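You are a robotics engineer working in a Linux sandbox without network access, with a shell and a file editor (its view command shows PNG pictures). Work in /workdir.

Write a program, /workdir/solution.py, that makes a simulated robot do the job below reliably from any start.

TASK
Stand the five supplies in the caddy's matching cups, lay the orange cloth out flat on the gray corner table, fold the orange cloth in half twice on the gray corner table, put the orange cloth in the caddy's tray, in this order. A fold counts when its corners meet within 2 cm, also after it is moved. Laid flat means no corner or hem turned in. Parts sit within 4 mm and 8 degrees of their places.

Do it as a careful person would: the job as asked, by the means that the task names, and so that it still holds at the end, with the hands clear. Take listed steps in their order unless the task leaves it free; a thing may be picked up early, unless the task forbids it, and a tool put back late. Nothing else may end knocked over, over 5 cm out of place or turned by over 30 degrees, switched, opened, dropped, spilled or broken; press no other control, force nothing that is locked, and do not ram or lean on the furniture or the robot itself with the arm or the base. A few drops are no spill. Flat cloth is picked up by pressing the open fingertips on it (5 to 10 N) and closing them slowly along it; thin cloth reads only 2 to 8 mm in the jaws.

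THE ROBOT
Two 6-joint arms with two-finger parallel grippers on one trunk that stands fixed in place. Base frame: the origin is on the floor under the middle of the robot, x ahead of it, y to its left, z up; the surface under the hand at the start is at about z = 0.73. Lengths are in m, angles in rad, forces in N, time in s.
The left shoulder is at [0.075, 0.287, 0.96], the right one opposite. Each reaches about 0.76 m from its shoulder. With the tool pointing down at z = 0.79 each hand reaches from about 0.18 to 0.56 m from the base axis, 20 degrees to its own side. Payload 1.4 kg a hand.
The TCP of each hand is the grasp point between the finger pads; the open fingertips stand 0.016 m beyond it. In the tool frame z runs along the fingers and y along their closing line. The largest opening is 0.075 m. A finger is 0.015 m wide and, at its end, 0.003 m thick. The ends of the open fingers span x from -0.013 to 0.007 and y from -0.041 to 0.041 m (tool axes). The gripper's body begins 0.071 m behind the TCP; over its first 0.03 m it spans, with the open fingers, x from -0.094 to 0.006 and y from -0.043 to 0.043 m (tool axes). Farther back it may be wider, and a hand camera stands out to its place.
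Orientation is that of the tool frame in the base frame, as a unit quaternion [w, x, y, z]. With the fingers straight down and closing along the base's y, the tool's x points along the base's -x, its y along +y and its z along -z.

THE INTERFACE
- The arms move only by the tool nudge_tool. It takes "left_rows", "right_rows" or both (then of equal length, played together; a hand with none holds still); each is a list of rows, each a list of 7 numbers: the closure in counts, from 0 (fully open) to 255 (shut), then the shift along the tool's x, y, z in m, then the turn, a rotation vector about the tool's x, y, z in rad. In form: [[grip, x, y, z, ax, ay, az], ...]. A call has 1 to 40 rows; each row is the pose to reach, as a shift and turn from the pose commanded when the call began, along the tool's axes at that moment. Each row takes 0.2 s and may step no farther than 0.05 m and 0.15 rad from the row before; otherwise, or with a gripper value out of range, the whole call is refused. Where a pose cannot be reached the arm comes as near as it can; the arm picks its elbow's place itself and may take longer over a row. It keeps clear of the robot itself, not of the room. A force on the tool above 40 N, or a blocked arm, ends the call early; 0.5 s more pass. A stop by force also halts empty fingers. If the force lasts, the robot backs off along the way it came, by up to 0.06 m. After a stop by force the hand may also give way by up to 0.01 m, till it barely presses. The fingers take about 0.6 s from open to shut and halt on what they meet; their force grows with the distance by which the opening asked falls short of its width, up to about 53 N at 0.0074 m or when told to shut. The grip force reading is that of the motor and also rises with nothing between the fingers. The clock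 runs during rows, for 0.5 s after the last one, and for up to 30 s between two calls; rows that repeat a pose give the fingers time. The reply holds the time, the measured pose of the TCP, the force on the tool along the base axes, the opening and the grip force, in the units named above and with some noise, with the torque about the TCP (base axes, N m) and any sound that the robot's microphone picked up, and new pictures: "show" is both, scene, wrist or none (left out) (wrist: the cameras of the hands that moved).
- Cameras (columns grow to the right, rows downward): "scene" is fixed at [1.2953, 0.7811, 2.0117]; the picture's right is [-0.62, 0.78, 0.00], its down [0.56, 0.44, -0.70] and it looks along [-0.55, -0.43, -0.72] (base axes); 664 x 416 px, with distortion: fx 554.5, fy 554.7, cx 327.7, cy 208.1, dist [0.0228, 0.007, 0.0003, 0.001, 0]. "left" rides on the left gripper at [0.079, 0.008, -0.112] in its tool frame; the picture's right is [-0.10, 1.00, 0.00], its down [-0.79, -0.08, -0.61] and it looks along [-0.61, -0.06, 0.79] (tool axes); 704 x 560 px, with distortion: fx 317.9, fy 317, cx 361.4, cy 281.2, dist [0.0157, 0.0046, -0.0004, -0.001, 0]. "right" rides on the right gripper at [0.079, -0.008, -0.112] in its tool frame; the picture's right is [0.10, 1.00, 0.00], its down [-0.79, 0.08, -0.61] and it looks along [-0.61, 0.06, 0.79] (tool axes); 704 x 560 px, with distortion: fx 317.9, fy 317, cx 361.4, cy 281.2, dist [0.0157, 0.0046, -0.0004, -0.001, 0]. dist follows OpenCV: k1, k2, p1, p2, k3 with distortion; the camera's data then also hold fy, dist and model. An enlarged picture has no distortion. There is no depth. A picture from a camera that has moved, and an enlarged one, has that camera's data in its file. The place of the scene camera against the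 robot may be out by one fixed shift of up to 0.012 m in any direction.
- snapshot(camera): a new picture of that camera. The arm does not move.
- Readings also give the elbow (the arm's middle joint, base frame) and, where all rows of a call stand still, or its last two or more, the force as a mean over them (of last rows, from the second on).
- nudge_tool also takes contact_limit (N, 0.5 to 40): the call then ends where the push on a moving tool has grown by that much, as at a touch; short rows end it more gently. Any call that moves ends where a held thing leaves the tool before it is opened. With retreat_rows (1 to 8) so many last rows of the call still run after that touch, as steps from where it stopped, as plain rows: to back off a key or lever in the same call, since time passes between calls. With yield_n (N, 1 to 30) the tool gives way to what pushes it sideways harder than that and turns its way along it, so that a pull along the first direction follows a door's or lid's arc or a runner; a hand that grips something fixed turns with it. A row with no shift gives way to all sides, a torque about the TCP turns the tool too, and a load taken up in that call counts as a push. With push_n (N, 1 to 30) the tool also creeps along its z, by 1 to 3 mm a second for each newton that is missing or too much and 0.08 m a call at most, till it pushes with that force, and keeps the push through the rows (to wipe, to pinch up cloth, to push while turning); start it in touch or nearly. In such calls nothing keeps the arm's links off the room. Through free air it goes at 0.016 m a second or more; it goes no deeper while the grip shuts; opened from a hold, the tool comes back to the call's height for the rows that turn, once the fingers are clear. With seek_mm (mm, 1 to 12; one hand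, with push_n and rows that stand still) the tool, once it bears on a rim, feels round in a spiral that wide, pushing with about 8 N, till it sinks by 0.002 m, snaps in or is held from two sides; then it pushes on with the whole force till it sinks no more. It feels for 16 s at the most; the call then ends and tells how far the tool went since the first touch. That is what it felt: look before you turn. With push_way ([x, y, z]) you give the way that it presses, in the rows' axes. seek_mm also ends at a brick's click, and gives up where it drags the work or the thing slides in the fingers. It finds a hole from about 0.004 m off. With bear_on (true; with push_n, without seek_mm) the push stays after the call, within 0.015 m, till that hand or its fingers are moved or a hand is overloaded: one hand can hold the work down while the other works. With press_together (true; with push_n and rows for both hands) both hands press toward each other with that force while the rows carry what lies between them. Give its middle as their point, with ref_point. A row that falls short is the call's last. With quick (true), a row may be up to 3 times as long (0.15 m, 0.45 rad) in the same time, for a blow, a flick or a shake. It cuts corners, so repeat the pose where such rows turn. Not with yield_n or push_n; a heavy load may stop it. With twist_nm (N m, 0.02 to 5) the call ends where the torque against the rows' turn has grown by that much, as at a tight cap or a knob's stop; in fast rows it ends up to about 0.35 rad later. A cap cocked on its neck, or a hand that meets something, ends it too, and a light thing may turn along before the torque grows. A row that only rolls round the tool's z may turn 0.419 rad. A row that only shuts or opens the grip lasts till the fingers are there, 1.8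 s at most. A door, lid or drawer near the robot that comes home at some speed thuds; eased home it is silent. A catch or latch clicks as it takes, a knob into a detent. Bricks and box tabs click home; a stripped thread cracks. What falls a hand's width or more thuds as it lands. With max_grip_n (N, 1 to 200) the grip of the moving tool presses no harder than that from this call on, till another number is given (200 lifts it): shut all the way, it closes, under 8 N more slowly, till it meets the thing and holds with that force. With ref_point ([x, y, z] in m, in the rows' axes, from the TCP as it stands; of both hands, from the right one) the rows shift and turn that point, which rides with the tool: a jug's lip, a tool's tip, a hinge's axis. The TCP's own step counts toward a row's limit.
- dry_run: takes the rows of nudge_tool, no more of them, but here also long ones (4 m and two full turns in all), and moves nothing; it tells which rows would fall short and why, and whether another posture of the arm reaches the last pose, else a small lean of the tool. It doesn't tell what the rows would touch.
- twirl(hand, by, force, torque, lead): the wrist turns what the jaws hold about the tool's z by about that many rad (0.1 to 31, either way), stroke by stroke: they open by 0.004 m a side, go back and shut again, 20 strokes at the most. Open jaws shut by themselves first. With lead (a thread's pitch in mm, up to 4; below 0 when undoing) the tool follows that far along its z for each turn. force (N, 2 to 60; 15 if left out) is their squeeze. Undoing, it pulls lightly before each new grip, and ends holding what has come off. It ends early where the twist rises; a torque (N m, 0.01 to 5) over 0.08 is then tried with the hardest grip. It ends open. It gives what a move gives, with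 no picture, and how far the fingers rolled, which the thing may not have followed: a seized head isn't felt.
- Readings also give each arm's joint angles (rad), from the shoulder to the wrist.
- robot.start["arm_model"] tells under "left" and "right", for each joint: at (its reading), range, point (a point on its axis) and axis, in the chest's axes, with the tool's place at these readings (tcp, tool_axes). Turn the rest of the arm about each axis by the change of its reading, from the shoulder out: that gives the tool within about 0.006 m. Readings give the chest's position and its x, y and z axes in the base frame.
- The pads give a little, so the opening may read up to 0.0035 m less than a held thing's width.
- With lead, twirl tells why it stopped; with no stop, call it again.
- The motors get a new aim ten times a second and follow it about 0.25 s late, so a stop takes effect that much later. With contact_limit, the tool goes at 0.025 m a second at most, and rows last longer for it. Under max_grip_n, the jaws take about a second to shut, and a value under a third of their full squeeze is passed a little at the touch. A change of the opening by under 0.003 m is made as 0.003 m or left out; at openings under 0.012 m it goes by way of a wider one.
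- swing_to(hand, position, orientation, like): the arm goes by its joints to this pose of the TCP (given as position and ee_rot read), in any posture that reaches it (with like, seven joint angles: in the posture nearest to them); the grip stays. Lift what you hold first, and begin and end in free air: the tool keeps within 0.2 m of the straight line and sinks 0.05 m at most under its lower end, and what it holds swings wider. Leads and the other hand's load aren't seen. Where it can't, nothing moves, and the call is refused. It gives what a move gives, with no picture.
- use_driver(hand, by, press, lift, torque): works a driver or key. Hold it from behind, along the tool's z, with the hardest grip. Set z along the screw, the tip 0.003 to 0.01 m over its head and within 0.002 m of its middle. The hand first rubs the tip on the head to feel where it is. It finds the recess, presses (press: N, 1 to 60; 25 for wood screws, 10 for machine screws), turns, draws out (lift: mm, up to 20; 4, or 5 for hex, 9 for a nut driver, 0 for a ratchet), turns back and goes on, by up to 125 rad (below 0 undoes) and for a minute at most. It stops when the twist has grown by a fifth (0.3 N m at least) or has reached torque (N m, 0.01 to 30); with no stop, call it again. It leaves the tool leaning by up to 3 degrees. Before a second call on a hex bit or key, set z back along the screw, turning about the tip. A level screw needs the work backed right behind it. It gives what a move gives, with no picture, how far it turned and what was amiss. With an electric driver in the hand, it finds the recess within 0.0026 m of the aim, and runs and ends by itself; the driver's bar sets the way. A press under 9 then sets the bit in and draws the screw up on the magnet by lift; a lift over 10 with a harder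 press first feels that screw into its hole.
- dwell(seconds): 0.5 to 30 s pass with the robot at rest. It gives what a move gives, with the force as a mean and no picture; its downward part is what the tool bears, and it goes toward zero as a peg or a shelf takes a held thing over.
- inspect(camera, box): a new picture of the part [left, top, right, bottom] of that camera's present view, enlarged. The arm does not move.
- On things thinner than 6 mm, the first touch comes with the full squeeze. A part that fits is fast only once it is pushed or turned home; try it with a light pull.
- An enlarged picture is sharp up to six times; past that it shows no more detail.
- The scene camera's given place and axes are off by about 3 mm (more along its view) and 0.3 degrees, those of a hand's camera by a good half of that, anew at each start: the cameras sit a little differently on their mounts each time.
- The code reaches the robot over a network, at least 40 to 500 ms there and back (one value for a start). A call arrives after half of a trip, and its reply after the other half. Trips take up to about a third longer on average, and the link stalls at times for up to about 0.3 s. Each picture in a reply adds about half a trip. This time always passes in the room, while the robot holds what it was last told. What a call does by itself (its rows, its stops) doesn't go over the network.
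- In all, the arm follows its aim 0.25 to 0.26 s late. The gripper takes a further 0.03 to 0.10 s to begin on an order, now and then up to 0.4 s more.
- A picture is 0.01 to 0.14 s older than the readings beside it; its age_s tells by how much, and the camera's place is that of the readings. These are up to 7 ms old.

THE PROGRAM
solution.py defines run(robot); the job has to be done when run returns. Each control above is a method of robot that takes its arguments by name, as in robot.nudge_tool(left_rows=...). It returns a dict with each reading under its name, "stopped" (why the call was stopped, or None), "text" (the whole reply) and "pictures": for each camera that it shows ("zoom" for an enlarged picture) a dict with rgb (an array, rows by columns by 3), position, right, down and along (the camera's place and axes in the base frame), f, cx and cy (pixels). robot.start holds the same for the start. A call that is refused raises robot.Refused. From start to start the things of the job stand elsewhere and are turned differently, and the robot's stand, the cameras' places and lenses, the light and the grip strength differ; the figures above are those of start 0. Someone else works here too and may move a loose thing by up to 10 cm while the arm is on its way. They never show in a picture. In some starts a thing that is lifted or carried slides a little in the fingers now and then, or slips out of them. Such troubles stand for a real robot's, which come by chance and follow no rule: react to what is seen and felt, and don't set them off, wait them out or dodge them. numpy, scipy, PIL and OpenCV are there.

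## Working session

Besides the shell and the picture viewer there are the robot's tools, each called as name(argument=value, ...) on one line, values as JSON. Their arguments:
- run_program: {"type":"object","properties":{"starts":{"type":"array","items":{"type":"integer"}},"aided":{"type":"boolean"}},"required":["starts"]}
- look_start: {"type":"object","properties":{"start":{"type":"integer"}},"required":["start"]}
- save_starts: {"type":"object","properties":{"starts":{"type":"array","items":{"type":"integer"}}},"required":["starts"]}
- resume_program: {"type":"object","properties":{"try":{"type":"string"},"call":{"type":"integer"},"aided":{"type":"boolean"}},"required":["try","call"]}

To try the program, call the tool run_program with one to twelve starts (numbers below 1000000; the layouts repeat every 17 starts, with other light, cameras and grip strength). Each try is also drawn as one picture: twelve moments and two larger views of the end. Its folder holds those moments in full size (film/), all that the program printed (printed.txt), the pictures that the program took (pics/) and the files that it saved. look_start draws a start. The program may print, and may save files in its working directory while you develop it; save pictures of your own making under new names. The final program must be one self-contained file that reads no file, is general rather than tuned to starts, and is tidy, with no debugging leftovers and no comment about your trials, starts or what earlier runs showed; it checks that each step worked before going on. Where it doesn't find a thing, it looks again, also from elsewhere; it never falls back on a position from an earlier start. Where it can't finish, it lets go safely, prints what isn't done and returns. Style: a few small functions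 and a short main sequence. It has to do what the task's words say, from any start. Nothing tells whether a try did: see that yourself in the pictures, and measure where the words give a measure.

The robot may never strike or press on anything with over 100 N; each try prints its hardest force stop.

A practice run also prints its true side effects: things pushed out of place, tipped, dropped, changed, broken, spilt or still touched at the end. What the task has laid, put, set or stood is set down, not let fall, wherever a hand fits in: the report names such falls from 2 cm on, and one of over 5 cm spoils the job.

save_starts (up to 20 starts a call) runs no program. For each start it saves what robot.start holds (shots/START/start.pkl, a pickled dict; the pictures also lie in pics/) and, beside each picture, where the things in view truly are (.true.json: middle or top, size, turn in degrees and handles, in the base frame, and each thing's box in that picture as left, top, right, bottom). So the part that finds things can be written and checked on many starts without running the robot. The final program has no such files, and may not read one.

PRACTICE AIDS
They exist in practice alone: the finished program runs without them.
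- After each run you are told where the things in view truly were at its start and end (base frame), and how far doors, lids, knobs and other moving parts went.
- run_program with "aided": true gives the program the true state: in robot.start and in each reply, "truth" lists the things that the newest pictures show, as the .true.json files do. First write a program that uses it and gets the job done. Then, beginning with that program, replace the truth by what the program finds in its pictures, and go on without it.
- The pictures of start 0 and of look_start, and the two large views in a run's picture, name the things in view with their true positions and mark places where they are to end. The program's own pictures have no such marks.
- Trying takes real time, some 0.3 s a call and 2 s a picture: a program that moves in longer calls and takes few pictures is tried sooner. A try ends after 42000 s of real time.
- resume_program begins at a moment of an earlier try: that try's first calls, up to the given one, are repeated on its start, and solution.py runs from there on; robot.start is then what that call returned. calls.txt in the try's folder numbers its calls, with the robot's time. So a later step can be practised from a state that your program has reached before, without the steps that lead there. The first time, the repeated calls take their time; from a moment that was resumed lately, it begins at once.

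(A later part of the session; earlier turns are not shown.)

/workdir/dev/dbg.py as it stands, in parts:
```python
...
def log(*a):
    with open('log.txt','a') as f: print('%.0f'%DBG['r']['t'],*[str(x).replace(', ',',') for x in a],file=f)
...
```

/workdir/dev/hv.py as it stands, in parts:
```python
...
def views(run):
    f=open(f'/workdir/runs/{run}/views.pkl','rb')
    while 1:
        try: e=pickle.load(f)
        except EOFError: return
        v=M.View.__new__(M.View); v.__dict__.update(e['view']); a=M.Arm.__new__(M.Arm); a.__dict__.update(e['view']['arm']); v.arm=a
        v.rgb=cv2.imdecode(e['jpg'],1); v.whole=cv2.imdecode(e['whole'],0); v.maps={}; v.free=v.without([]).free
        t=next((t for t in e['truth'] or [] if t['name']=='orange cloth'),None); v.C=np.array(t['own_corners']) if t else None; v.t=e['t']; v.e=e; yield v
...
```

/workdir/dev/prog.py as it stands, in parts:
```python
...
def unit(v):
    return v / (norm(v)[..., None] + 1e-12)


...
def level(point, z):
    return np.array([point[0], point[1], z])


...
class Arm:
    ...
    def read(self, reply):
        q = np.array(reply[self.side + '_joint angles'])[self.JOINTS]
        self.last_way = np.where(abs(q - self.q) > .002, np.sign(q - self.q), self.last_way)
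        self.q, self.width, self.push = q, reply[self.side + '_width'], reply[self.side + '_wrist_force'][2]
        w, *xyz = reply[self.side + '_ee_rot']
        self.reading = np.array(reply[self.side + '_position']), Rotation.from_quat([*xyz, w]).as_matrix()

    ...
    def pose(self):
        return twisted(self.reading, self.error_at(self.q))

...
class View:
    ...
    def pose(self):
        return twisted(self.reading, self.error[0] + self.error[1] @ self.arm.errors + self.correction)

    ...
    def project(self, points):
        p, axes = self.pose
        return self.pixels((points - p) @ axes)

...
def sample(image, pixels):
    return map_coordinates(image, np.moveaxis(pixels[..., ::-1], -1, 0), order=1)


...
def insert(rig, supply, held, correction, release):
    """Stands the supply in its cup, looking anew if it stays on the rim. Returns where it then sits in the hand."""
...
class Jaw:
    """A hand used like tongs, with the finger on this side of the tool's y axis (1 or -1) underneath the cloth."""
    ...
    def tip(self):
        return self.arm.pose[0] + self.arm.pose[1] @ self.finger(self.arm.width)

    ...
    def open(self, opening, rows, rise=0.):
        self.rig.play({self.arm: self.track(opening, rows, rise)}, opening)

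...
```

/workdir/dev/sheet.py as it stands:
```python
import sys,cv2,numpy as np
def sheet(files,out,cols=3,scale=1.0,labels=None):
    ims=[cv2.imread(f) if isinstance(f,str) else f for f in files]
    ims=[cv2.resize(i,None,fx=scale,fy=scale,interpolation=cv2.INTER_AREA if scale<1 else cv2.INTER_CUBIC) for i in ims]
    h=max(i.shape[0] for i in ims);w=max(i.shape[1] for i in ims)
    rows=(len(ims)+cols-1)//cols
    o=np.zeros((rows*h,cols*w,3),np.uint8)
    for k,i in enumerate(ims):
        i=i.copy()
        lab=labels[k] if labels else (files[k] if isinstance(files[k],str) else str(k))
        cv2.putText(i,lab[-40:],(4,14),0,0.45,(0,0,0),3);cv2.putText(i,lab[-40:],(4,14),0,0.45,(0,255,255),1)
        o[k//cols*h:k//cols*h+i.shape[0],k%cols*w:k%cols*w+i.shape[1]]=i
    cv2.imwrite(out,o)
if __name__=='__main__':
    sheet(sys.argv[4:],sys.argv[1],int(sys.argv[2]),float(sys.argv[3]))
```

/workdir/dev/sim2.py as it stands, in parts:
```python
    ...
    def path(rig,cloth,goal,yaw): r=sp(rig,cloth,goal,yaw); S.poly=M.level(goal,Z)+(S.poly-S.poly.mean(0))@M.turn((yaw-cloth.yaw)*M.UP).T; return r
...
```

View /workdir/dev/s1.png

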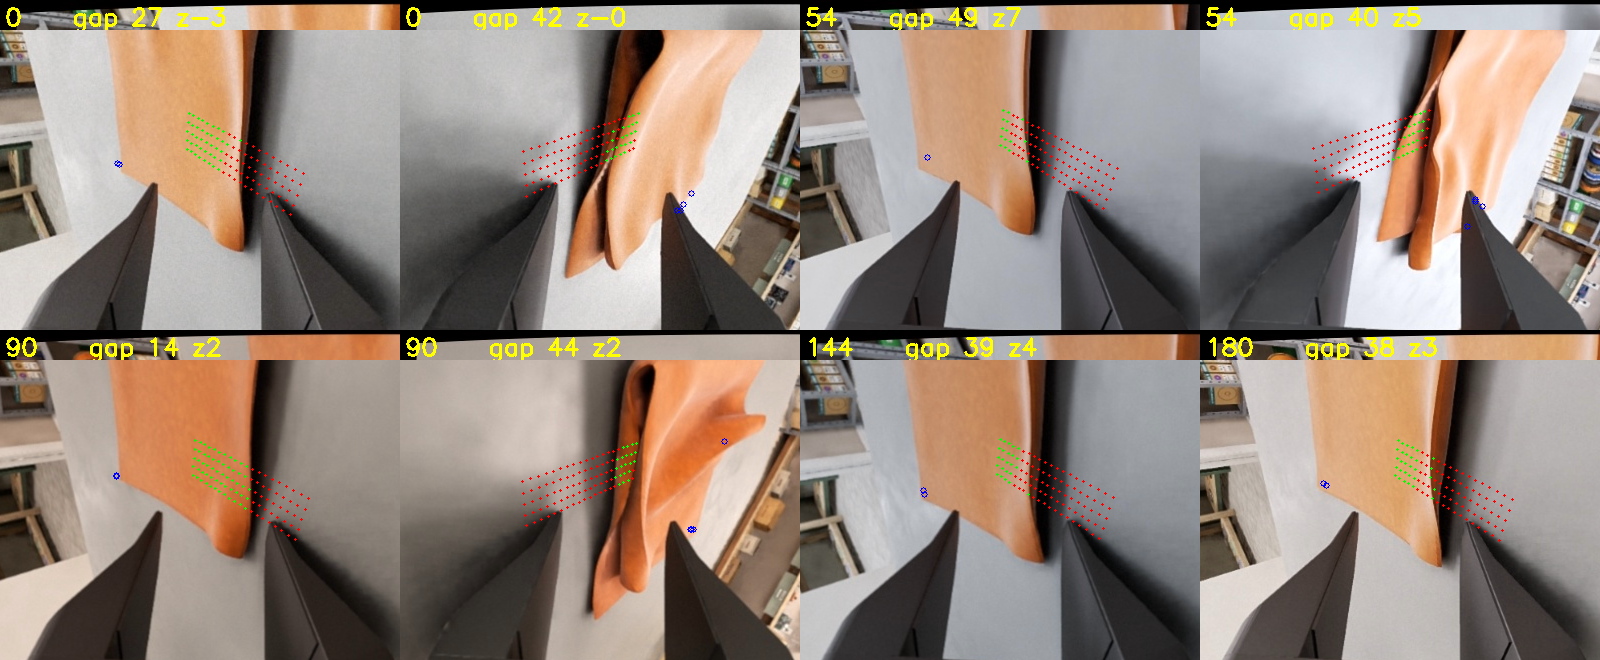

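```bash
cd /workdir && sed -i "s/' in'/'in'/" dev/log2.py; for f in runs/036_*/z*\ in.jpg; do mv "$f" "${f/ in/in}"; done; python dev/sheet.py dev/s1.png 4 0.6 runs/036_start18/z*_fold2.jpg $(ls runs/036_start18/z*_scoop.jpg | tail -1) runs/036_start18/z*_in.jpg runs/036_start18/z*_tray.jpg runs/036_start72/z*_laid.jpg runs/036_start108/z*_laid.jpg runs/036_start0/z*_fold2.jpg runs/036_start36/z*_fold2.jpg runs/036_start90/z*_{clamped,down,opening,opened}.jpg; grep -n "^[0-9]* 2\(6[5-9]\|7[0-6]\)\." runs/036_start90/trace.txt | cut -c1-200
```

```text
139:139 265.7 {'right_rows': 6} | r [0.477 0.156 0.786] q[0.68 1.19 0.93 0.38 1.16 1.13] w0.0218 F[5.1, 3.9, -1.8] 
140:140 267.0 {'right_rows': 3} | r [0.476 0.154 0.883] q[0.68 1.05 0.82 0.62 1.16 1.12] w0.0218 F[5.0, 3.8, -1.1] 
141:141 267.8 {'show': 'wrist', 'left_rows': 1} | l [0.457 0.317 0.772] q[-0.09  0.83  1.52  0.95  1.2  -1.76] w0.0025 F[-2.6, -1.3, 1.0] 
142:142 268.9 {'left_rows': 1} | l [0.458 0.316 0.768] q[-0.09  0.84  1.53  0.94  1.2  -1.76] w0.0025 F[0.2, -0.6, 1.9] 
143:143 269.9 {'left_rows': 1} | l [0.457 0.317 0.767] q[-0.09  0.84  1.52  0.94  1.2  -1.76] w0.0025 F[-5.4, -1.4, 4.8] 
144:144 270.7 {'show': 'wrist', 'left_rows': 1} | l [0.457 0.317 0.767] q[-0.09  0.84  1.52  0.94  1.2  -1.76] w0.0025 F[-2.6, -0.3, 5.2] 
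145:145 271.7 {'left_rows': 1} | l [0.459 0.316 0.766] q[-0.09  0.84  1.52  0.93  1.2  -1.76] w0.0025 F[-1.6, 1.6, 6.7] 
146:146 272.5 {'left_rows': 1} | l [0.459 0.311 0.765] q[-0.08  0.84  1.52  0.93  1.19 -1.76] w0.0025 F[-2.0, -1.0, 6.8] 
147:147 274.5 {'left_rows': 6} | l [0.478 0.31  0.759] q[-0.07  0.95  1.35  1.03  1.19 -1.75] w0.0594 F[-6.9, -1.0, 3.4] 
148:148 275.4 {'show': 'wrist', 'left_rows': 1} | l [0.478 0.31  0.76 ] q[-0.07  0.95  1.35  1.03  1.19 -1.75] w0.0594 F[-3.7, -0.4, 2.6] 
```

View /workdir/dev/s1.png

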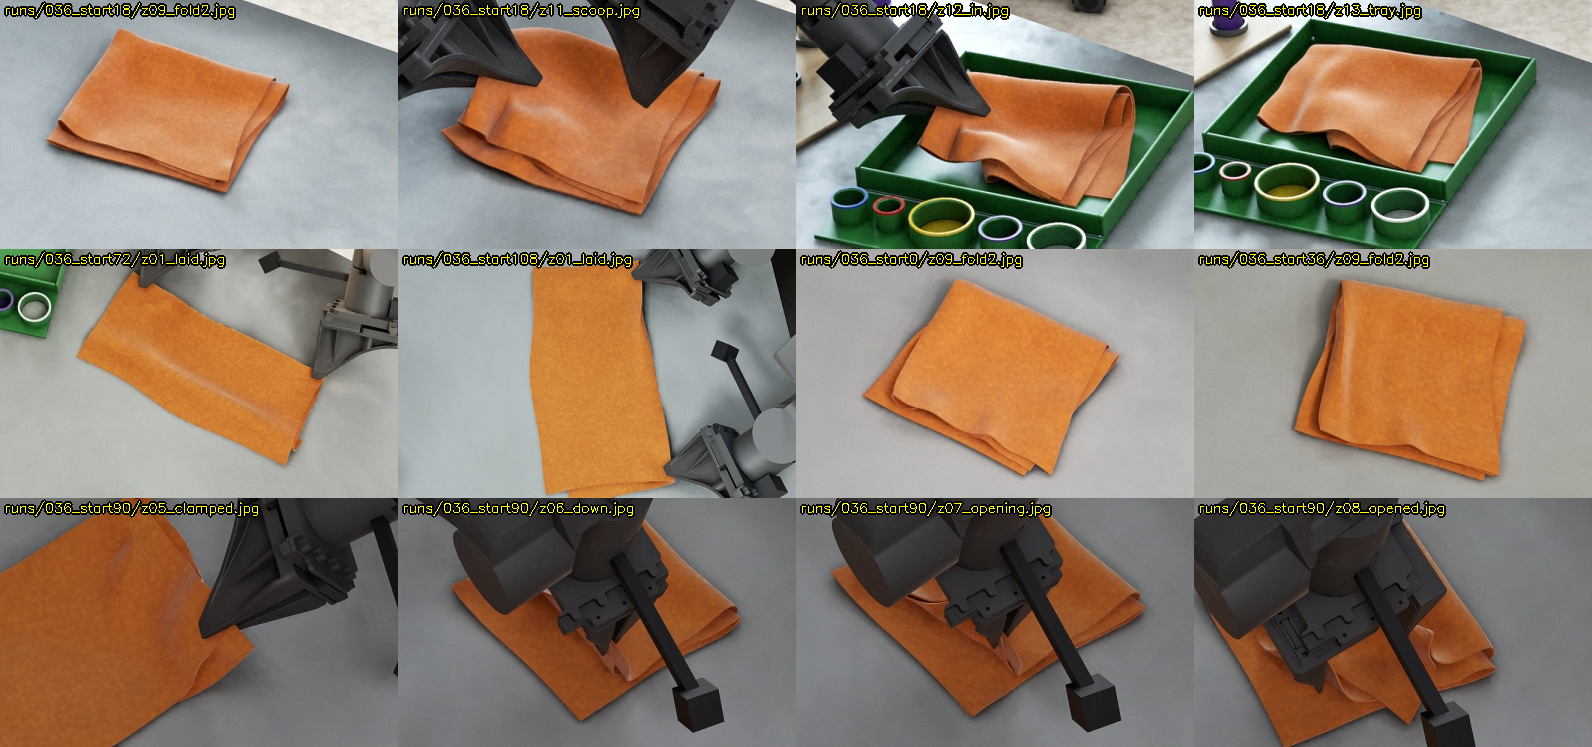

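```bash
cd /workdir && cat > dev/x35.py <<'E'
import sys; sys.path.insert(0,'/workdir/dev')
from hv import *
for k in range(0,199,18):
  run=f'036_start{k}'; L=open(f'/workdir/runs/{run}/log.txt').read().split('\n'); V=list(views(run))
  G=[l for l in L if 'gap' in l]
  for g in (G[0],G[-1]):
    t=float(g.split()[0]); v=[v for v in V if abs(v.t-t)<.6][0]; a=v.arm; side=1 if a.pose[1][2,1]<0 else -1
    J=M.Jaw(None,a,side); tip=J.tip; ahead=M.unit(M.level(a.pose[1][:,2],0))
    lines=M.level(tip,tip[2])+(side*np.arange(0.005,.03,.005))[:,None,None]*np.cross(M.UP,-ahead)+np.arange(0,.06,.003)[:,None]*ahead
    sm=cv2.GaussianBlur(v.rgb,(0,0),.7).astype(np.float32)/255; h,s,val=cv2.split(cv2.cvtColor(sm,cv2.COLOR_RGB2HSV))
    h,s,val=cv2.split(cv2.cvtColor(sm/np.median(sm[(s<.25)&(val>.25)],0),cv2.COLOR_RGB2HSV)); P=v.project(lines)
    S=np.median(M.sample(s,P),0); Vv=np.median(M.sample(val,P),0)
    print('%3d %2d z%2d'%(k,side,(tip[2]-.73)*1e3),' '.join('%2d'%(x*100) for x in S),'| v',' '.join('%d'%(x*10) for x in Vv[3:12]))
E
python dev/x35.py
```

```text
  0  1 z-2  0  1  2  4 12 26 30 62 67 26 24 34 44 51 54 55 54 54 54 52 | v 4 2 0 0 1 5 13 13 13
  0 -1 z 0  6  6  7  6  6  6  5  4  3  5 14 53 50 77 86 81 90 75 69 69 | v 12 12 11 8 5 4 2 0 0
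 18  1 z-2  1  1  4  6  8 33 55 51 75 87 53 38 40 48 53 55 58 59 61 61 | v 3 1 0 0 4 6 7 13 14
 18 -1 z-2  1  1  1  1  1  1  1  1  2  2  4  7 54 80 84 85 87 88 76 69 | v 11 10 8 7 6 6 4 3 1
 36  1 z-1  0  0  0  0  2  7 29 82 88 86 83 80 78 73 64 38 27 44 53 56 | v 9 7 3 0 3 7 9 10 10
 36 -1 z 0  5  5  6  6  6  6  5  3  3  5 24 83 86 89 86 86 87 84 79 85 | v 11 12 12 11 9 5 3 1 3
 54  1 z 6  2  2  2  2  2  2  2  4  8 18 52 50 51 33 27 27 34 39 43 45 | v 9 8 7 5 4 2 0 0 0
 54 -1 z 5  4  3  3  3  2  2  2  2  2  3  4 15 62 56 52 52 50 57 68 81 | v 12 12 12 12 12 12 12 8 6
 72  1 z 3  1  1  1  1  2  6 43 86 90 89 87 83 79 74 60 29 31 48 53 54 | v 8 7 4 1 3 6 7 8 9
 72 -1 z 3  5  5  4  1  6 10 63 79 84 86 83 80 77 73 80 69 68 61 52 42 | v 8 5 3 2 6 8 9 10 11
 90  1 z 2  1  2 10 17 37 76 69 59 56 55 56 56 56 56 59 60 61 62 61 61 | v 2 0 0 9 12 13 13 13 13
 90 -1 z 1  1  0  0  1  0  1  1  4  7  8  8 10 11 19 35 54 72 81 85 85 | v 10 10 10 9 7 5 5 5 4
108  1 z 0  2  1  2  2  1  5 26 40 55 58 41 29 30 33 39 44 46 47 48 48 | v 4 4 2 1 0 0 4 12 13
108 -1 z 1  3  3  3  3  3  3  3  3  5 68 80 85 85 86 86 79 73 36 21 21 | v 12 11 8 4 3 1 1 4 6
126  1 z 0  2  2  2  1  3 11 29 40 58 45 26 16 20 28 34 37 39 40 41 40 | v 5 4 2 1 0 1 5 12 12
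126 -1 z 1  2  2  2  3  1  1  5 68 74 83 84 83 85 89 60 52 38 23 15 21 | v 9 6 5 2 1 5 7 8 8
144  1 z 3  2  2  2  1  3  7 13 31 45 52 71 74 31 28 40 48 51 53 51 52 | v 4 3 2 1 0 0 2 4 6
144  1 z 3  2  3  1  3  3 12 27 47 63 57 54 32 28 39 46 50 51 52 52 52 | v 3 2 1 0 0 1 5 8 13
162  1 z 0  2  2  2  5  9 12 15 35 55 84 58 77 49 20 24 33 39 42 43 44 | v 6 5 4 3 1 0 0 4 5
162  1 z 0  2  2  2  5  9 12 15 35 55 84 58 77 49 20 24 33 39 42 43 44 | v 6 5 4 3 1 0 0 4 5
180  1 z 3  0  1  2  7 11 17 37 49 48 73 83 60 21 31 41 45 48 48 49 48 | v 4 3 2 0 0 3 5 6 8
180  1 z 3  1  5  9 11 21 50 57 77 64 75 38 21 20 29 36 42 46 48 49 48 | v 3 2 0 0 1 5 6 11 12
198  1 z 1  2  2  2  1  5  7 14 35 58 69 83 85 48 18 29 38 42 44 45 45 | v 5 3 3 1 0 2 4 5 6
198 -1 z 0  3  2  2  2  2  2  2  6  8  6 18 51 58 76 80 52 43 77 88 88 | v 10 9 7 4 3 2 1 0 0
```

```bash
cd /workdir && wc -l src/*.py && cat src/a_base.py
```

```text
  570 src/a_base.py
  162 src/b_find.py
  109 src/c_plan.py
  239 src/d_supplies.py
   87 src/e_see.py
  182 src/f_touch.py
  269 src/g_fold.py
   26 src/h_main.py
 1644 total
"""Stands five supplies in a caddy's cups, lays a cloth flat, folds it twice and puts it in the caddy's tray.

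Everything is found with the hand cameras. The caddy doubles as the calibration target of both arms.
A pose is a pair (position, axes as the columns of a matrix) in the base frame.
"""
import contextlib
import copy
import itertools

import cv2
import numpy as np
from scipy.linalg import block_diag
from scipy.ndimage import gaussian_filter1d, map_coordinates
from scipy.optimize import least_squares
from scipy.spatial import ConvexHull
from scipy.spatial.transform import Rotation

TABLE = .73
TRANSIT = TABLE + .2
UP = np.array([0., 0., 1.])
FULL_OPENING = .075
FINGERTIP = .016
CAMERA = np.array([.079, 0, -.112])
HUES = dict(red=(2, 14, .3), yellow=(52, 12, .4), green=(125, 38, .15),  # hue, spread, least saturation
            teal=(186, 17, .2), blue=(218, 16, .3), purple=(266, 24, .25))


class Failed(Exception):
    """A step did not work."""


# ---------------------------------------------------------------- geometry

def turn(vector):
    return Rotation.from_rotvec(vector).as_matrix()


def turn_of(matrix):
    return Rotation.from_matrix(matrix).as_rotvec()


def norm(v):
    return np.linalg.norm(v, axis=-1)


def unit(v):
    return v / (norm(v)[..., None] + 1e-12)


def way(heading):
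    return np.array([np.cos(heading), np.sin(heading), 0.])


def heading_of(v):
    return np.arctan2(v[1], v[0])


def level(point, z):
    return np.array([point[0], point[1], z])


def hand_axes(heading, tilt=0.):
    """Tool axes with the fingers down, leaning toward `heading` by `tilt`, and the camera behind them."""
    return turn(heading * UP) @ np.diag([-1., 1., -1.]) @ turn([0, -tilt, 0])


def frame_of(axis, side):
    """Axes with z along `axis` and y as near to `side` as can be."""
    x = unit(np.cross(side, axis))
    return np.transpose([x, np.cross(unit(axis), x), unit(axis)])


def raised(pose, by):
    return pose[0] + by * UP, pose[1]


def twisted(pose, twist):
    return pose[0] + twist[:3], turn(twist[3:]) @ pose[1]


def between(a, b, share):
    return a[0] + share * (b[0] - a[0]), a[1] @ turn(share * turn_of(a[1].T @ b[1]))


def apart(a, b):
    """How far two poses differ, a turn of 1 rad counting as 6 cm."""
    return norm(a[0] - b[0]) + .06 * norm(turn_of(a[1].T @ b[1]))


def lever(point, pivot):
    """Maps a small shift and turn about `pivot` to the twist that it gives at `point`."""
    return np.block([[np.eye(3), np.cross(point - pivot, np.eye(3))], [np.zeros((3, 3)), np.eye(3)]])


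def cross_entropy(score, mean, cov, floor, rounds, count=600):
    """Maximises score(samples, round) by refitting a Gaussian to its best samples."""
    rng = np.random.default_rng(0)
    for step in range(rounds):
        samples = rng.multivariate_normal(mean, cov, count)
        best = samples[np.argsort(-score(samples, step))[:count // 25]]
        mean, cov = best.mean(0), 1.5 * np.cov(best.T) + np.diag(np.square(floor))
    return mean


# ---------------------------------------------------------------- the robot

def box(x, y, z):
    return np.array(list(itertools.product(x, y, z)))


def hand_parts(opening):
    """The corners of the hand's convex parts in the tool frame: fingertips, finger roots, plate, motors and camera."""
    knuckle = box((-.035, .007), (0, .008), [-.012])
    tip = np.r_[box((-.013, .005), (0, .003), [FINGERTIP]), knuckle]
    root = np.r_[knuckle, box((-.098, .007), (0, .025), (-.05, -.06))]
    return [(part + [0, opening / 2, 0]) * [1, side, 1] for part in (tip, root) for side in (1, -1)] + [
        box((-.098, .007), (-.045, .045), (-.061, -.1)), box((-.11, .02), (-.065, .065), (-.13, -.22)),
        np.r_[CAMERA + box((-.012, .012), (-.02, .02), (-.012, .012)), box([0], (-.02, .02), (-.085, -.125))]]


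class Arm:
    """One arm: its kinematics, its latest readings and how far these are from the truth."""
    JOINTS = [0, 1, 3, 4, 5, 6]
    MASSES = np.array([1.4, 1., .45, .4, .7])
    SAG = np.array([0, .4, .4, 8, 13, 0]) * 1e-3
    STIFFNESS = np.array([80, 80, 80, 20, 10, 10])
    BACKLASH = np.array([1.7, .4, 0, .3, .5, .8]) * 1e-3

    def __init__(self, side, start, errors):
        model, chest = start['arm_model'][side], np.array(start['chest position'])
        self.side, self.errors = side, errors
        self.zero, self.limits, points, axes = (np.array(model[k])[self.JOINTS] for k in ('at', 'range', 'point', 'axis'))
        self.points, self.axes = points + chest, unit(axes)
        self.tool = model['tcp'] + chest, Rotation.from_matrix(np.transpose(model['tool_axes'])).as_matrix()
        self.limits[2, 0] = .38  # keeps the elbow from straightening
        self.shoulder, self.opening = self.points[0], FULL_OPENING
        self.q, self.last_way = self.zero, np.zeros(6)
        self.read(start)

    def read(self, reply):
        q = np.array(reply[self.side + '_joint angles'])[self.JOINTS]
        self.last_way = np.where(abs(q - self.q) > .002, np.sign(q - self.q), self.last_way)
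        self.q, self.width, self.push = q, reply[self.side + '_width'], reply[self.side + '_wrist_force'][2]
        w, *xyz = reply[self.side + '_ee_rot']
        self.reading = np.array(reply[self.side + '_position']), Rotation.from_quat([*xyz, w]).as_matrix()

    def chain(self, q):
        """The tool's pose, and a point on and the direction of each joint's axis."""
        axes, shift, points, lines = np.eye(3), np.zeros(3), [], []
        for line, point, angle in zip(self.axes, self.points, q - self.zero):
            points.append(axes @ point + shift)
            lines.append(axes @ line)
            axes = axes @ cv2.Rodrigues(line * angle)[0]
            shift = points[-1] - axes @ point
        return (axes @ self.tool[0] + shift, axes @ self.tool[1]), np.array(points), np.array(lines)

    def solve(self, pose, q=None, margin=.07):
        """Joint angles that reach the pose (near q, if that is given), or None."""
        if q is None:
            swing = heading_of(pose[0] - self.shoulder) - heading_of(self.tool[0] - self.shoulder)
            q = np.r_[self.zero[0] + swing * self.axes[0, 2], .6, 1.4, 1., self.zero[4], 0]
        for _ in range(25):
            (p, axes), points, lines = self.chain(q)
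            miss = np.r_[pose[0] - p, cv2.Rodrigues(pose[1] @ axes.T)[0].ravel()]
            if abs(miss).max() < 5e-4:
                return q
            jacobian = np.c_[np.cross(lines, p - points), lines]
            step = np.linalg.solve(jacobian @ jacobian.T + 2e-4 * np.eye(6), jacobian @ miss)
            q = np.clip(q + step * min(1, .6 / abs(step).max()), self.limits[:, 0] + margin, self.limits[:, 1] - margin)
        return None

    def reaches(self, pose, margin=.1):
        """Whether the tool can truly be brought to the pose, with the joints so far from their ends."""
        q = self.solve(pose, margin=0)
        return q is not None and self.solve(twisted(pose, -self.error_at(q)), q, margin) is not None

    def leaned(self, pose):
        """The pose with the fingers swung outward just enough to be in reach."""
        axis = np.cross(way(heading_of(pose[0] - self.shoulder)), UP)
        options = ((pose[0], turn(angle * axis) @ pose[1]) for angle in np.arange(0, 1, .1))
        return next((option for option in options if self.reaches(option, .12)), pose)

    def route(self, pose, height):
        """Poses that lead straight up to `height`, across as the joints would go, and straight down to the pose."""
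        ends = [[self.leaned((level(p, max(p[2], z)), axes)) for z in (min(p[2] + .04, height), height)] for p, axes in (self.pose, pose)]
        a, b = (self.solve(end[1], margin=0) for end in ends)
        across = [] if a is None or b is None else [self.chain(a + share * (b - a))[0] for share in (.25, .5, .75)]
        stops = ends[0] + [self.leaned((level(p, max(p[2], height)), axes)) for p, axes in across] + ends[1][::-1] + [pose]
        return [b for a, b in zip([self.pose] + stops, stops) if apart(a, b) > .001] or [pose]

    def reading_after(self, turns):
        """What the reading will be once the joints have turned by so much."""
        (p, axes), (q, turned) = self.chain(self.q)[0], self.chain(self.q + turns)[0]
        return self.reading[0] + q - p, turned @ axes.T @ self.reading[1]

    def straining(self, force):
        """The reading to aim for so that the soft joints push on what the fingertips touch with this force."""
        (p, axes), points, lines = self.chain(self.q)
        return self.reading_after(np.cross(lines, p + FINGERTIP * axes[:, 2] - points) @ force / self.STIFFNESS)

    def steering(self, point, shift):
        """The reading that shifts a point riding with the hand: by the wrist alone if only x and y are given,
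        and never by the elbow, which moves in jerks."""
        _, points, lines = self.chain(self.q)
        used = [0, 0, 0, 1, 1, 0] if len(shift) == 2 else [1, 1, 0, 1, 0, 0]
        return self.reading_after(shift @ np.linalg.pinv(np.cross(lines, point - points)[:, :len(shift)] * np.c_[used]))

    def shapes(self):
        p, axes = self.pose
        return [p + part @ axes.T for part in hand_parts(self.width)]

    def error_model(self, q):
        """The twist from read to true pose is known + gain @ errors (joint offsets, then the arm's seat)."""
        (p, axes), points, lines = self.chain(q)
        jacobian = np.c_[np.cross(lines, p - points), lines].T
        centres = np.array([points[1:3].mean(0), points[2:4].mean(0), points[4], points[5], p + axes @ [-.03, 0, -.09]])
        load = [(np.cross(centres[max(j - 1, 0):] - points[j], -9.81 * UP) @ lines[j]) @ self.MASSES[max(j - 1, 0):]
                for j in range(6)]
        return jacobian @ (self.SAG * load - self.BACKLASH * self.last_way), np.c_[jacobian, lever(p, self.shoulder)]

    def error_at(self, q):
        known, gain = self.error_model(q)
        return known + gain @ self.errors

    @property
    def pose(self):
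        return twisted(self.reading, self.error_at(self.q))

    def readings_for(self, poses):
        """What the readings will be when the tool truly is at these poses."""
        q, result = self.q, []
        for pose in poses:
            solved = self.solve(twisted(pose, -self.error_at(q)), q, 0)
            q = q if solved is None else solved
            result.append(twisted(pose, -self.error_at(q)))
        return result

    def rows(self, readings, opening=None):
        """The rows that lead through these readings while the fingers go evenly to the opening."""
        (p, axes), rows, spin = self.reading, [], np.zeros(3)
        openings = np.linspace(self.opening, self.opening if opening is None else opening, len(readings) + 1)[1:]
        for (position, turned), self.opening in zip(readings, openings):
            short = turn_of(axes.T @ turned)
            spin = min(short, short - 2 * np.pi * unit(short), key=lambda v: norm(v - spin))
            rows.append(np.r_[255 * np.clip(1 - self.opening / FULL_OPENING, 0, 1), (position - p) @ axes, spin].tolist())
        return rows


class Rig:
    """Both arms and one Kalman filter for the caddy's place (x, y, yaw) and the arms' errors."""
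    ARM_SPREAD = [.012, .012, .012, .04, .04, .045, .015, .01, .006, .012, .018, .012]

    def __init__(self, robot):
        self.robot, self.supplies, self.soft, self.cloth = robot, new_supplies(), np.zeros((0, 3)), None
        self.state = np.zeros(27)
        self.cov = np.diag(np.r_[.02, .02, .1, self.ARM_SPREAD, self.ARM_SPREAD]) ** 2
        self.slots = dict(left=slice(3, 15), right=slice(15, 27))
        self.left, self.right = self.arms = [Arm(side, robot.start, self.state[slot]) for side, slot in self.slots.items()]
        for arm in self.arms:  # the tool's position, unlike its axes, is read to some millimetres
            self.update(self.gain(arm, arm.error_model(arm.q)[1])[:3], np.zeros(3), np.eye(3) * .006 ** 2)

    def gain(self, arm, part):
        whole = np.zeros((6, 27))
        whole[:, self.slots[arm.side]] = part
        return whole

    def update(self, gain, surprise, noise):
        blend = self.cov @ gain.T @ np.linalg.inv(gain @ self.cov @ gain.T + noise)
        self.state += blend @ surprise
        self.cov -= blend @ gain @ self.cov
        return gain @ blend @ surprise

    @property
    def caddy(self):
        return level(self.state, TABLE), turn(self.state[2] * UP)

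    def play(self, tracks, opening=None, **options):
        """One call that takes each arm through its list of readings."""
        reply = self.robot.nudge_tool(**{arm.side + '_rows': arm.rows(track, opening) for arm, track in tracks.items()}, **options)
        for arm in self.arms:
            arm.read(reply)
        return reply

    def move(self, paths, step=.035, **options):
        """Takes each arm through its list of poses, all in step. Returns why that was cut short, or None."""
        marks = {arm: [arm.reading] + arm.readings_for(poses) for arm, poses in paths.items()}
        tracks = {arm: [] for arm in paths}
        for legs in zip(*(zip(m, m[1:]) for m in marks.values())):
            count = 1 + int(max(max(norm(b[0] - a[0]) / step, norm(turn_of(a[1].T @ b[1])) / .12) for a, b in legs))
            for arm, (a, b) in zip(paths, legs):
                tracks[arm] += [between(a, b, (k + 1) / count) for k in range(count)]
        for first in range(0, len(tracks[arm]), 26):
            part = {arm: track[first:first + 26] for arm, track in tracks.items()}
            stopped = self.play(part, **options)['stopped']
            if stopped or any(norm(arm.reading[0] - track[-1][0]) > .03 for arm, track in part.items()):
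                return stopped or 'fell short'

    def allows(self, paths):
        """Whether the robot would follow the paths without coming too near to itself."""
        rows = {arm.side + '_rows': arm.rows(arm.readings_for(poses)) for arm, poses in paths.items()}
        try:
            return 'fall short' not in self.robot.dry_run(**rows)['text']
        except self.robot.Refused:
            return False

    def settle(self, targets, within=.002, tries=4):
        """Repeats small moves till the soft arms have truly arrived."""
        for _ in range(tries):
            off = {arm: [pose] for arm, pose in targets.items() if apart(arm.pose, pose) > within}
            if off:
                self.move(off, step=.02)

    def press(self, arms, force):
        """Bears down with so many newtons more; with None, takes off whatever push the arms now have."""
        aims = {arm: arm.straining(UP * (max(arm.push, 0) if force is None else -force)) for arm in arms}
        return self.play({arm: [between(arm.reading, aims[arm], k / 4) for k in (1, 2, 3, 4)] for arm in arms})

    def set_fingers(self, arms, opening, rows=1, **options):
        return self.play({arm: [arm.reading] * rows for arm in arms}, opening, **options)

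    def look(self, arm):
        return View(arm, self.play({arm: [arm.reading]}, show='wrist')['pictures'][arm.side])


class View:
    """A hand camera's picture, undistorted, with the hand's pose and a mask of what the hand leaves free."""

    def __init__(self, arm, picture):
        self.arm, self.reading, self.error = arm, arm.reading, arm.error_model(arm.q)
        self.correction = np.zeros(6)
        p, axes = arm.reading
        self.mount = (picture['position'] - p) @ axes, axes.T @ np.transpose([picture[k] for k in ('right', 'down', 'along')])
        self.lens = np.array([[picture['f'], 0, picture['cx'] - .5],
                              [0, picture.get('fy', picture['f']), picture['cy'] - .5], [0, 0, 1]])
        self.rgb, self.whole = (cv2.undistort(image, self.lens, np.array(picture.get('dist', [0.] * 5)))
                               for image in (picture['rgb'], np.ones(picture['rgb'].shape[:2], np.uint8)))
        self.hand = [self.pixels(part) for part in hand_parts(arm.width)[:5]]
        self.free, self.maps = self.without([]).free, {}

    def without(self, shapes, hand=True):
        """The same view with these convex sets of points masked out, and its own hand too unless told otherwise."""
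        view, free = copy.copy(self), self.whole.copy()
        ahead = self.pose[1] @ self.mount[1][:, 2]
        for pixels in hand * self.hand + [self.project(points) for points in shapes if ((points - self.eye) @ ahead).min() > .02]:
            cv2.fillConvexPoly(free, cv2.convexHull(pixels.round().astype(np.int32)), 0)
        view.free, view.maps = cv2.erode(free, np.ones((5, 5), np.uint8), borderValue=0), {}
        return view

    @property
    def pose(self):
        return twisted(self.reading, self.error[0] + self.error[1] @ self.arm.errors + self.correction)

    @property
    def eye(self):
        p, axes = self.pose
        return p + axes @ self.mount[0]

    def pixels(self, local):
        seen = (local - self.mount[0]) @ self.mount[1] @ self.lens.T
        return seen[..., :2] / np.maximum(seen[..., 2:], .01)

    def project(self, points):
        p, axes = self.pose
        return self.pixels((points - p) @ axes)

    def ground(self, pixels, z=TABLE):
        """Where the pixels' rays meet the level plane at height z."""
        rays = np.c_[pixels, np.ones(len(pixels))] @ (self.pose[1] @ self.mount[1] @ np.linalg.inv(self.lens)).T
        return self.eye + rays * (z - self.eye[2]) / np.minimum(rays[:, 2:], -.05)

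    def colour(self, name):
        """How surely each pixel has the named colour, from 0 to 1."""
        if name not in self.maps:
            smooth = cv2.GaussianBlur(self.rgb, (0, 0), .7).astype(np.float32) / 255
            h, s, v = cv2.split(cv2.cvtColor(smooth, cv2.COLOR_RGB2HSV))
            if name == 'white':
                pale = v * (1 - 1.5 * s)
                share = np.clip(2.5 * pale / np.median(pale[(s < .25) & (v > .25)]) - 2.6, 0, 1)
            elif name == 'orange':  # its saturation, with the table taken as neutral gray
                h, s, v = cv2.split(cv2.cvtColor(smooth / np.median(smooth[(s < .25) & (v > .25)], 0), cv2.COLOR_RGB2HSV))
                share = s * (abs(h - 27) < 13) * (v > .65)
            else:
                hue, spread, saturation = HUES[name]
                share = np.exp(-(((h - hue + 180) % 360 - 180) / spread) ** 4)
                share *= np.clip((s - saturation) / .2, 0, 1) * np.clip(v / .08 - .5, 0, 1)
            self.maps[name] = share
        return self.maps[name] * self.free

    def layers(self, name, blur):
        """Red, green, blue and the share of the named colour or of a white label on it, blurred."""
        if (name, blur) not in self.maps:
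            share = self.colour(name)
            share = np.maximum(share, .8 * self.colour('white') * cv2.dilate(share, np.ones((41, 41), np.uint8)))
            self.maps[name, blur] = cv2.GaussianBlur(np.float32(np.dstack([self.rgb, share])), (0, 0), .8 * blur)
        return self.maps[name, blur]


def sample(image, pixels):
    return map_coordinates(image, np.moveaxis(pixels[..., ::-1], -1, 0), order=1)


def plane(z, cell, low=(.1, -.9), high=(.9, .75)):
    """A grid of points on a level plane; its rows run along x."""
    x, y = np.meshgrid(np.arange(low[0], high[0], cell), np.arange(low[1], high[1], cell), indexing='ij')
    return np.stack([x, y, np.full_like(x, z)], -1)


def look_at(point, heading, tilt, distance, lead=.28):
    """The pose from which the point is seen `lead` rad ahead of the fingers' direction."""
    axes = hand_axes(heading, tilt)
    return point - axes @ (CAMERA + distance * np.array([-np.sin(lead), 0, np.cos(lead)])), axes


# ---------------------------------------------------------------- the caddy

CUPS = dict(blue=(.0915, .0125), red=(.057, .010), yellow=(.012, .023), purple=(-.0375, .0145), white=(-.084, .020))
CUP_ROW, RIM, FLOOR = .102, .024, .004
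PLATE, TRAY_END = (.107, .135), .065
CONTRAST = dict(green=(-.5, 1, -.5), blue=(0, -.7, 1), red=(1, -1, 0), yellow=(1, 0, -.3),
                purple=(.5, -.7, .7), white=(.5, 0, .5))


def caddy_outline(eye):
    """Points, tangents and colours of the caddy's silhouette and cup rims seen from `eye`, all in its own frame."""
    (x, y), found = PLATE, []
    corners = np.array([(-x, -y, 0), (x, -y, 0), (x, TRAY_END, 0), (x, y, 0), (-x, y, 0), (-x, TRAY_END, 0), (-x, -y, 0)])
    for a, b, height in zip(corners, corners[1:], (RIM, RIM, FLOOR, FLOOR, FLOOR, RIM)):
        along = unit(b - a)
        facing = (eye - a) @ np.cross(along, UP) > 0
        for point in a + np.arange(.015, norm(b - a) - .01, .008)[:, None] * along:
            if not (facing and point[1] == -y and abs(point[0]) < .07):  # the label breaks this edge
                found.append((point + UP * (.0015 if facing else height - .0005), along, 'green'))
    for name, (x, radius) in CUPS.items():
        for out in map(way, np.arange(20) * np.pi / 10):
            found.append(([x, CUP_ROW, RIM - .0005] + out * (radius + .0011), np.cross(UP, out), name))
    return map(np.array, zip(*found))


def search_caddy(view):
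    """The caddy's rough x, y and yaw by matching its plan against the view, and how well that matches."""
    cell = .005
    grid = plane(TABLE + .015, cell)
    pixels = view.project(grid)
    layers = [2 * view.colour('green') - view.free, sum(view.colour(name) for name in CUPS if name != 'white')]
    seen = np.float32([sample(layer, pixels) for layer in layers])
    patch, results = plane(0, cell, (-.2, -.2), (.2025, .2025)), []
    for yaw in np.arange(-np.pi, np.pi, .07):
        x, y, _ = np.moveaxis(patch @ turn(yaw * UP), -1, 0)
        outside = np.maximum(abs(x) - PLATE[0], abs(y) - PLATE[1])
        cups = np.any([np.hypot(x - at, y - CUP_ROW) < radius + .008 for at, radius in CUPS.values()], 0)
        plan = np.float32([(outside < 0) * ~cups * 1. - (outside > 0) * (outside < .025), 3. * cups])
        match = sum(cv2.filter2D(a, -1, b, borderType=cv2.BORDER_CONSTANT) for a, b in zip(seen, plan))
        results.append((match.max() / (outside < 0).sum(), *grid.reshape(-1, 3)[match.argmax(), :2], yaw))
    return max(results)


def fit_caddy(view, caddy, cov):
    """The twist of the hand that lays the caddy's outline on the picture, and its covariance; or None."""
    origin, axes = caddy
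    p, hand = view.pose
    points, tangents, names = caddy_outline((view.eye - origin) @ axes)
    points, tangents, edge = points @ axes.T + origin, tangents @ axes.T, names == 'green'

    def seen(places, twists):
        return view.pixels((places - p - twists[..., None, :3]) @ turn(twists[..., 3:]) @ hand)

    across = .006 * np.cross(tangents[edge], UP)

    def overlap(twists, step):
        blur = lambda image: cv2.GaussianBlur(image, (0, 0), max(6 - step, 1.5))
        green = blur(view.colour('green') - .5 * view.free)
        total = (sample(green, seen(points[edge] - across, twists)) - sample(green, seen(points[edge] + across, twists))).sum(1)
        for name in CUPS:
            total += sample(blur(view.colour(name)), seen(points[names == name], twists)).sum(1) * (.6 if name == 'white' else 2)
        return total - .5 * (twists @ np.linalg.inv(cov) * twists).sum(1)

    twist = cross_entropy(overlap, np.zeros(6), cov, [.0007] * 3 + [.002] * 3, 8)
    weights, prior = np.array([CONTRAST[name] for name in names]), np.linalg.cholesky(np.linalg.inv(4 * cov)).T
    for reach in 6, 4, 3, 2.5:
        at = seen(points, twist)
        along = unit(seen(points + 1e-4 * tangents, twist) - at)
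        targets, normals, ok = trace(view, at, along, reach, weights, ~edge)

        def misses(x):
            return ((seen(points, x) - targets) * normals).sum(1)[ok]

        fit = least_squares(lambda x: np.r_[misses(x), .5 * prior @ x], twist, loss='cauchy', f_scale=max(.4, reach / 8), x_scale=.01)
        twist = fit.x
    good = abs(misses(twist)) < 1.2
    visible = sample(view.free, at) > .9
    if good.sum() < max(30, .45 * visible.sum()) or (~edge[ok] & good).sum() < .17 * (visible & ~edge).sum() - 4:
        return None
    return twist, .6 ** 2 * np.linalg.inv(fit.jac.T @ fit.jac)


def trace(view, at, along, reach, weights=None, ridge=None):
    """Looks across each point of an outline for any edge nearby, or for a falling edge or a ridge of weighted colours."""
    normals = along[:, ::-1] * [-1, 1]
    offsets = np.arange(-reach - 4, reach + 4.01, .125)
    line = at[:, None] + normals[:, None] * offsets[:, None]
    image = view.rgb.astype(np.float32)
    values = sum(cv2.remap(image, np.float32(line + k * along[:, None]), None, cv2.INTER_CUBIC) for k in (-1, 0, 1)) / 3
    slope, bend = 8 * gaussian_filter1d(values, 7, 1, 1), 64 * gaussian_filter1d(values, 10, 1, 2)
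    strength = norm(slope) if weights is None else -(np.where(ridge[:, None, None], bend, slope) * weights[:, None]).sum(2)
    strength = strength[:, 32:-32]
    best = strength.argmax(1)
    ok = (strength.max(1) > 3) & (best > 0) & (best < strength.shape[1] - 1) & (sample(view.free, line).min(1) > 0)
    return at + normals * offsets[32 + best, None], normals, ok


def sight_caddy(rig, views, in_front=()):
    """Refines the filter and the views' own poses by the caddy in them, searching the first anew if that has moved."""
    noise = np.diag([.001] * 3 + [.0025] * 3) ** 2
    place, cov = rig.state[:3], rig.cov.copy()
    in_front = [*in_front, *(s.surface(s.in_cup(rig.caddy)) for s in rig.supplies if s.done)]
    for anew in (False, True) if place.any() else (True,):
        if anew:
            match, *place = search_caddy(views[0])
            if match < .3:
                return False
            cov[:3], cov[:, :3] = 0, 0
            cov[:3, :3] = np.diag([.012, .012, .07]) ** 2
        origin, sightings = level(place, TABLE), []
        for view in views:
            gain = rig.gain(view.arm, view.error[1])
            gain[:, :3] = -lever(view.pose[0], origin)[:, [0, 1, 5]]
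            expected = gain @ cov @ gain.T + noise
            clear = view.without(in_front + [shape for other in rig.arms if other is not view.arm for shape in other.shapes()])
            fit = fit_caddy(clear, (origin, turn(place[2] * UP)), expected + 4 * noise)
            if fit and (anew or fit[0] @ np.linalg.solve(expected + fit[1], fit[0]) < 40):
                sightings.append((view, gain, fit[0], noise + fit[1]))
        if sightings:
            seen, gains, twists, noises = zip(*sightings)
            rig.state[:3], rig.cov = place, cov
            explained = rig.update(np.concatenate(gains), np.concatenate(twists), block_diag(*noises))
            for view, correction in zip(seen, twists - explained.reshape(-1, 6)):
                view.correction = correction
            return True
    return False


def visit(rig, arm, poses):
    """Takes the arm to the first of the poses that it can reach; tells whether there was one."""
    for pose in poses:
        path = arm.reaches(pose, .07) and {arm: arm.route(pose, TRANSIT)}
        if path and rig.allows(path):
            rig.move(path, step=.045)
            return True
    return False


def park(rig, *arms):
    """Raises the hands and takes them to their own sides."""
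    homes = {arm: (np.array([.28, 1.4 * arm.shoulder[1], 1.02]), hand_axes(0)) for arm in arms}
    rig.move({arm: [arm.leaned((level(arm.pose[0], max(arm.pose[0][2], .96)), arm.pose[1])), homes[arm]] for arm in arms}, step=.045)


def calibrate(rig, arm):
    """Views the caddy from several sides, till its place and this arm's errors are known."""
    sightings = 0
    for swing, tilt, shift in (0, .2, 0), (.9, .15, .15), (-.9, .15, -.15), (0, .6, .3), (.5, .45, -.3), (-.5, .45, 0), (0, 0, 0):
        point = rig.caddy[0] if rig.state[:3].any() else np.array([.42, -.18 + shift, TABLE])
        heading = heading_of(point - arm.shoulder)
        if visit(rig, arm, (look_at(point, heading + swing * less, tilt + more, .37)
                            for less in (1, .6) for more in (0, .2, -.2, -.4, .4))):
            sightings += sight_caddy(rig, [rig.look(arm)])
        if sightings == 4:
            return
    if sightings < 2:
        raise Failed('the caddy was not found')
```

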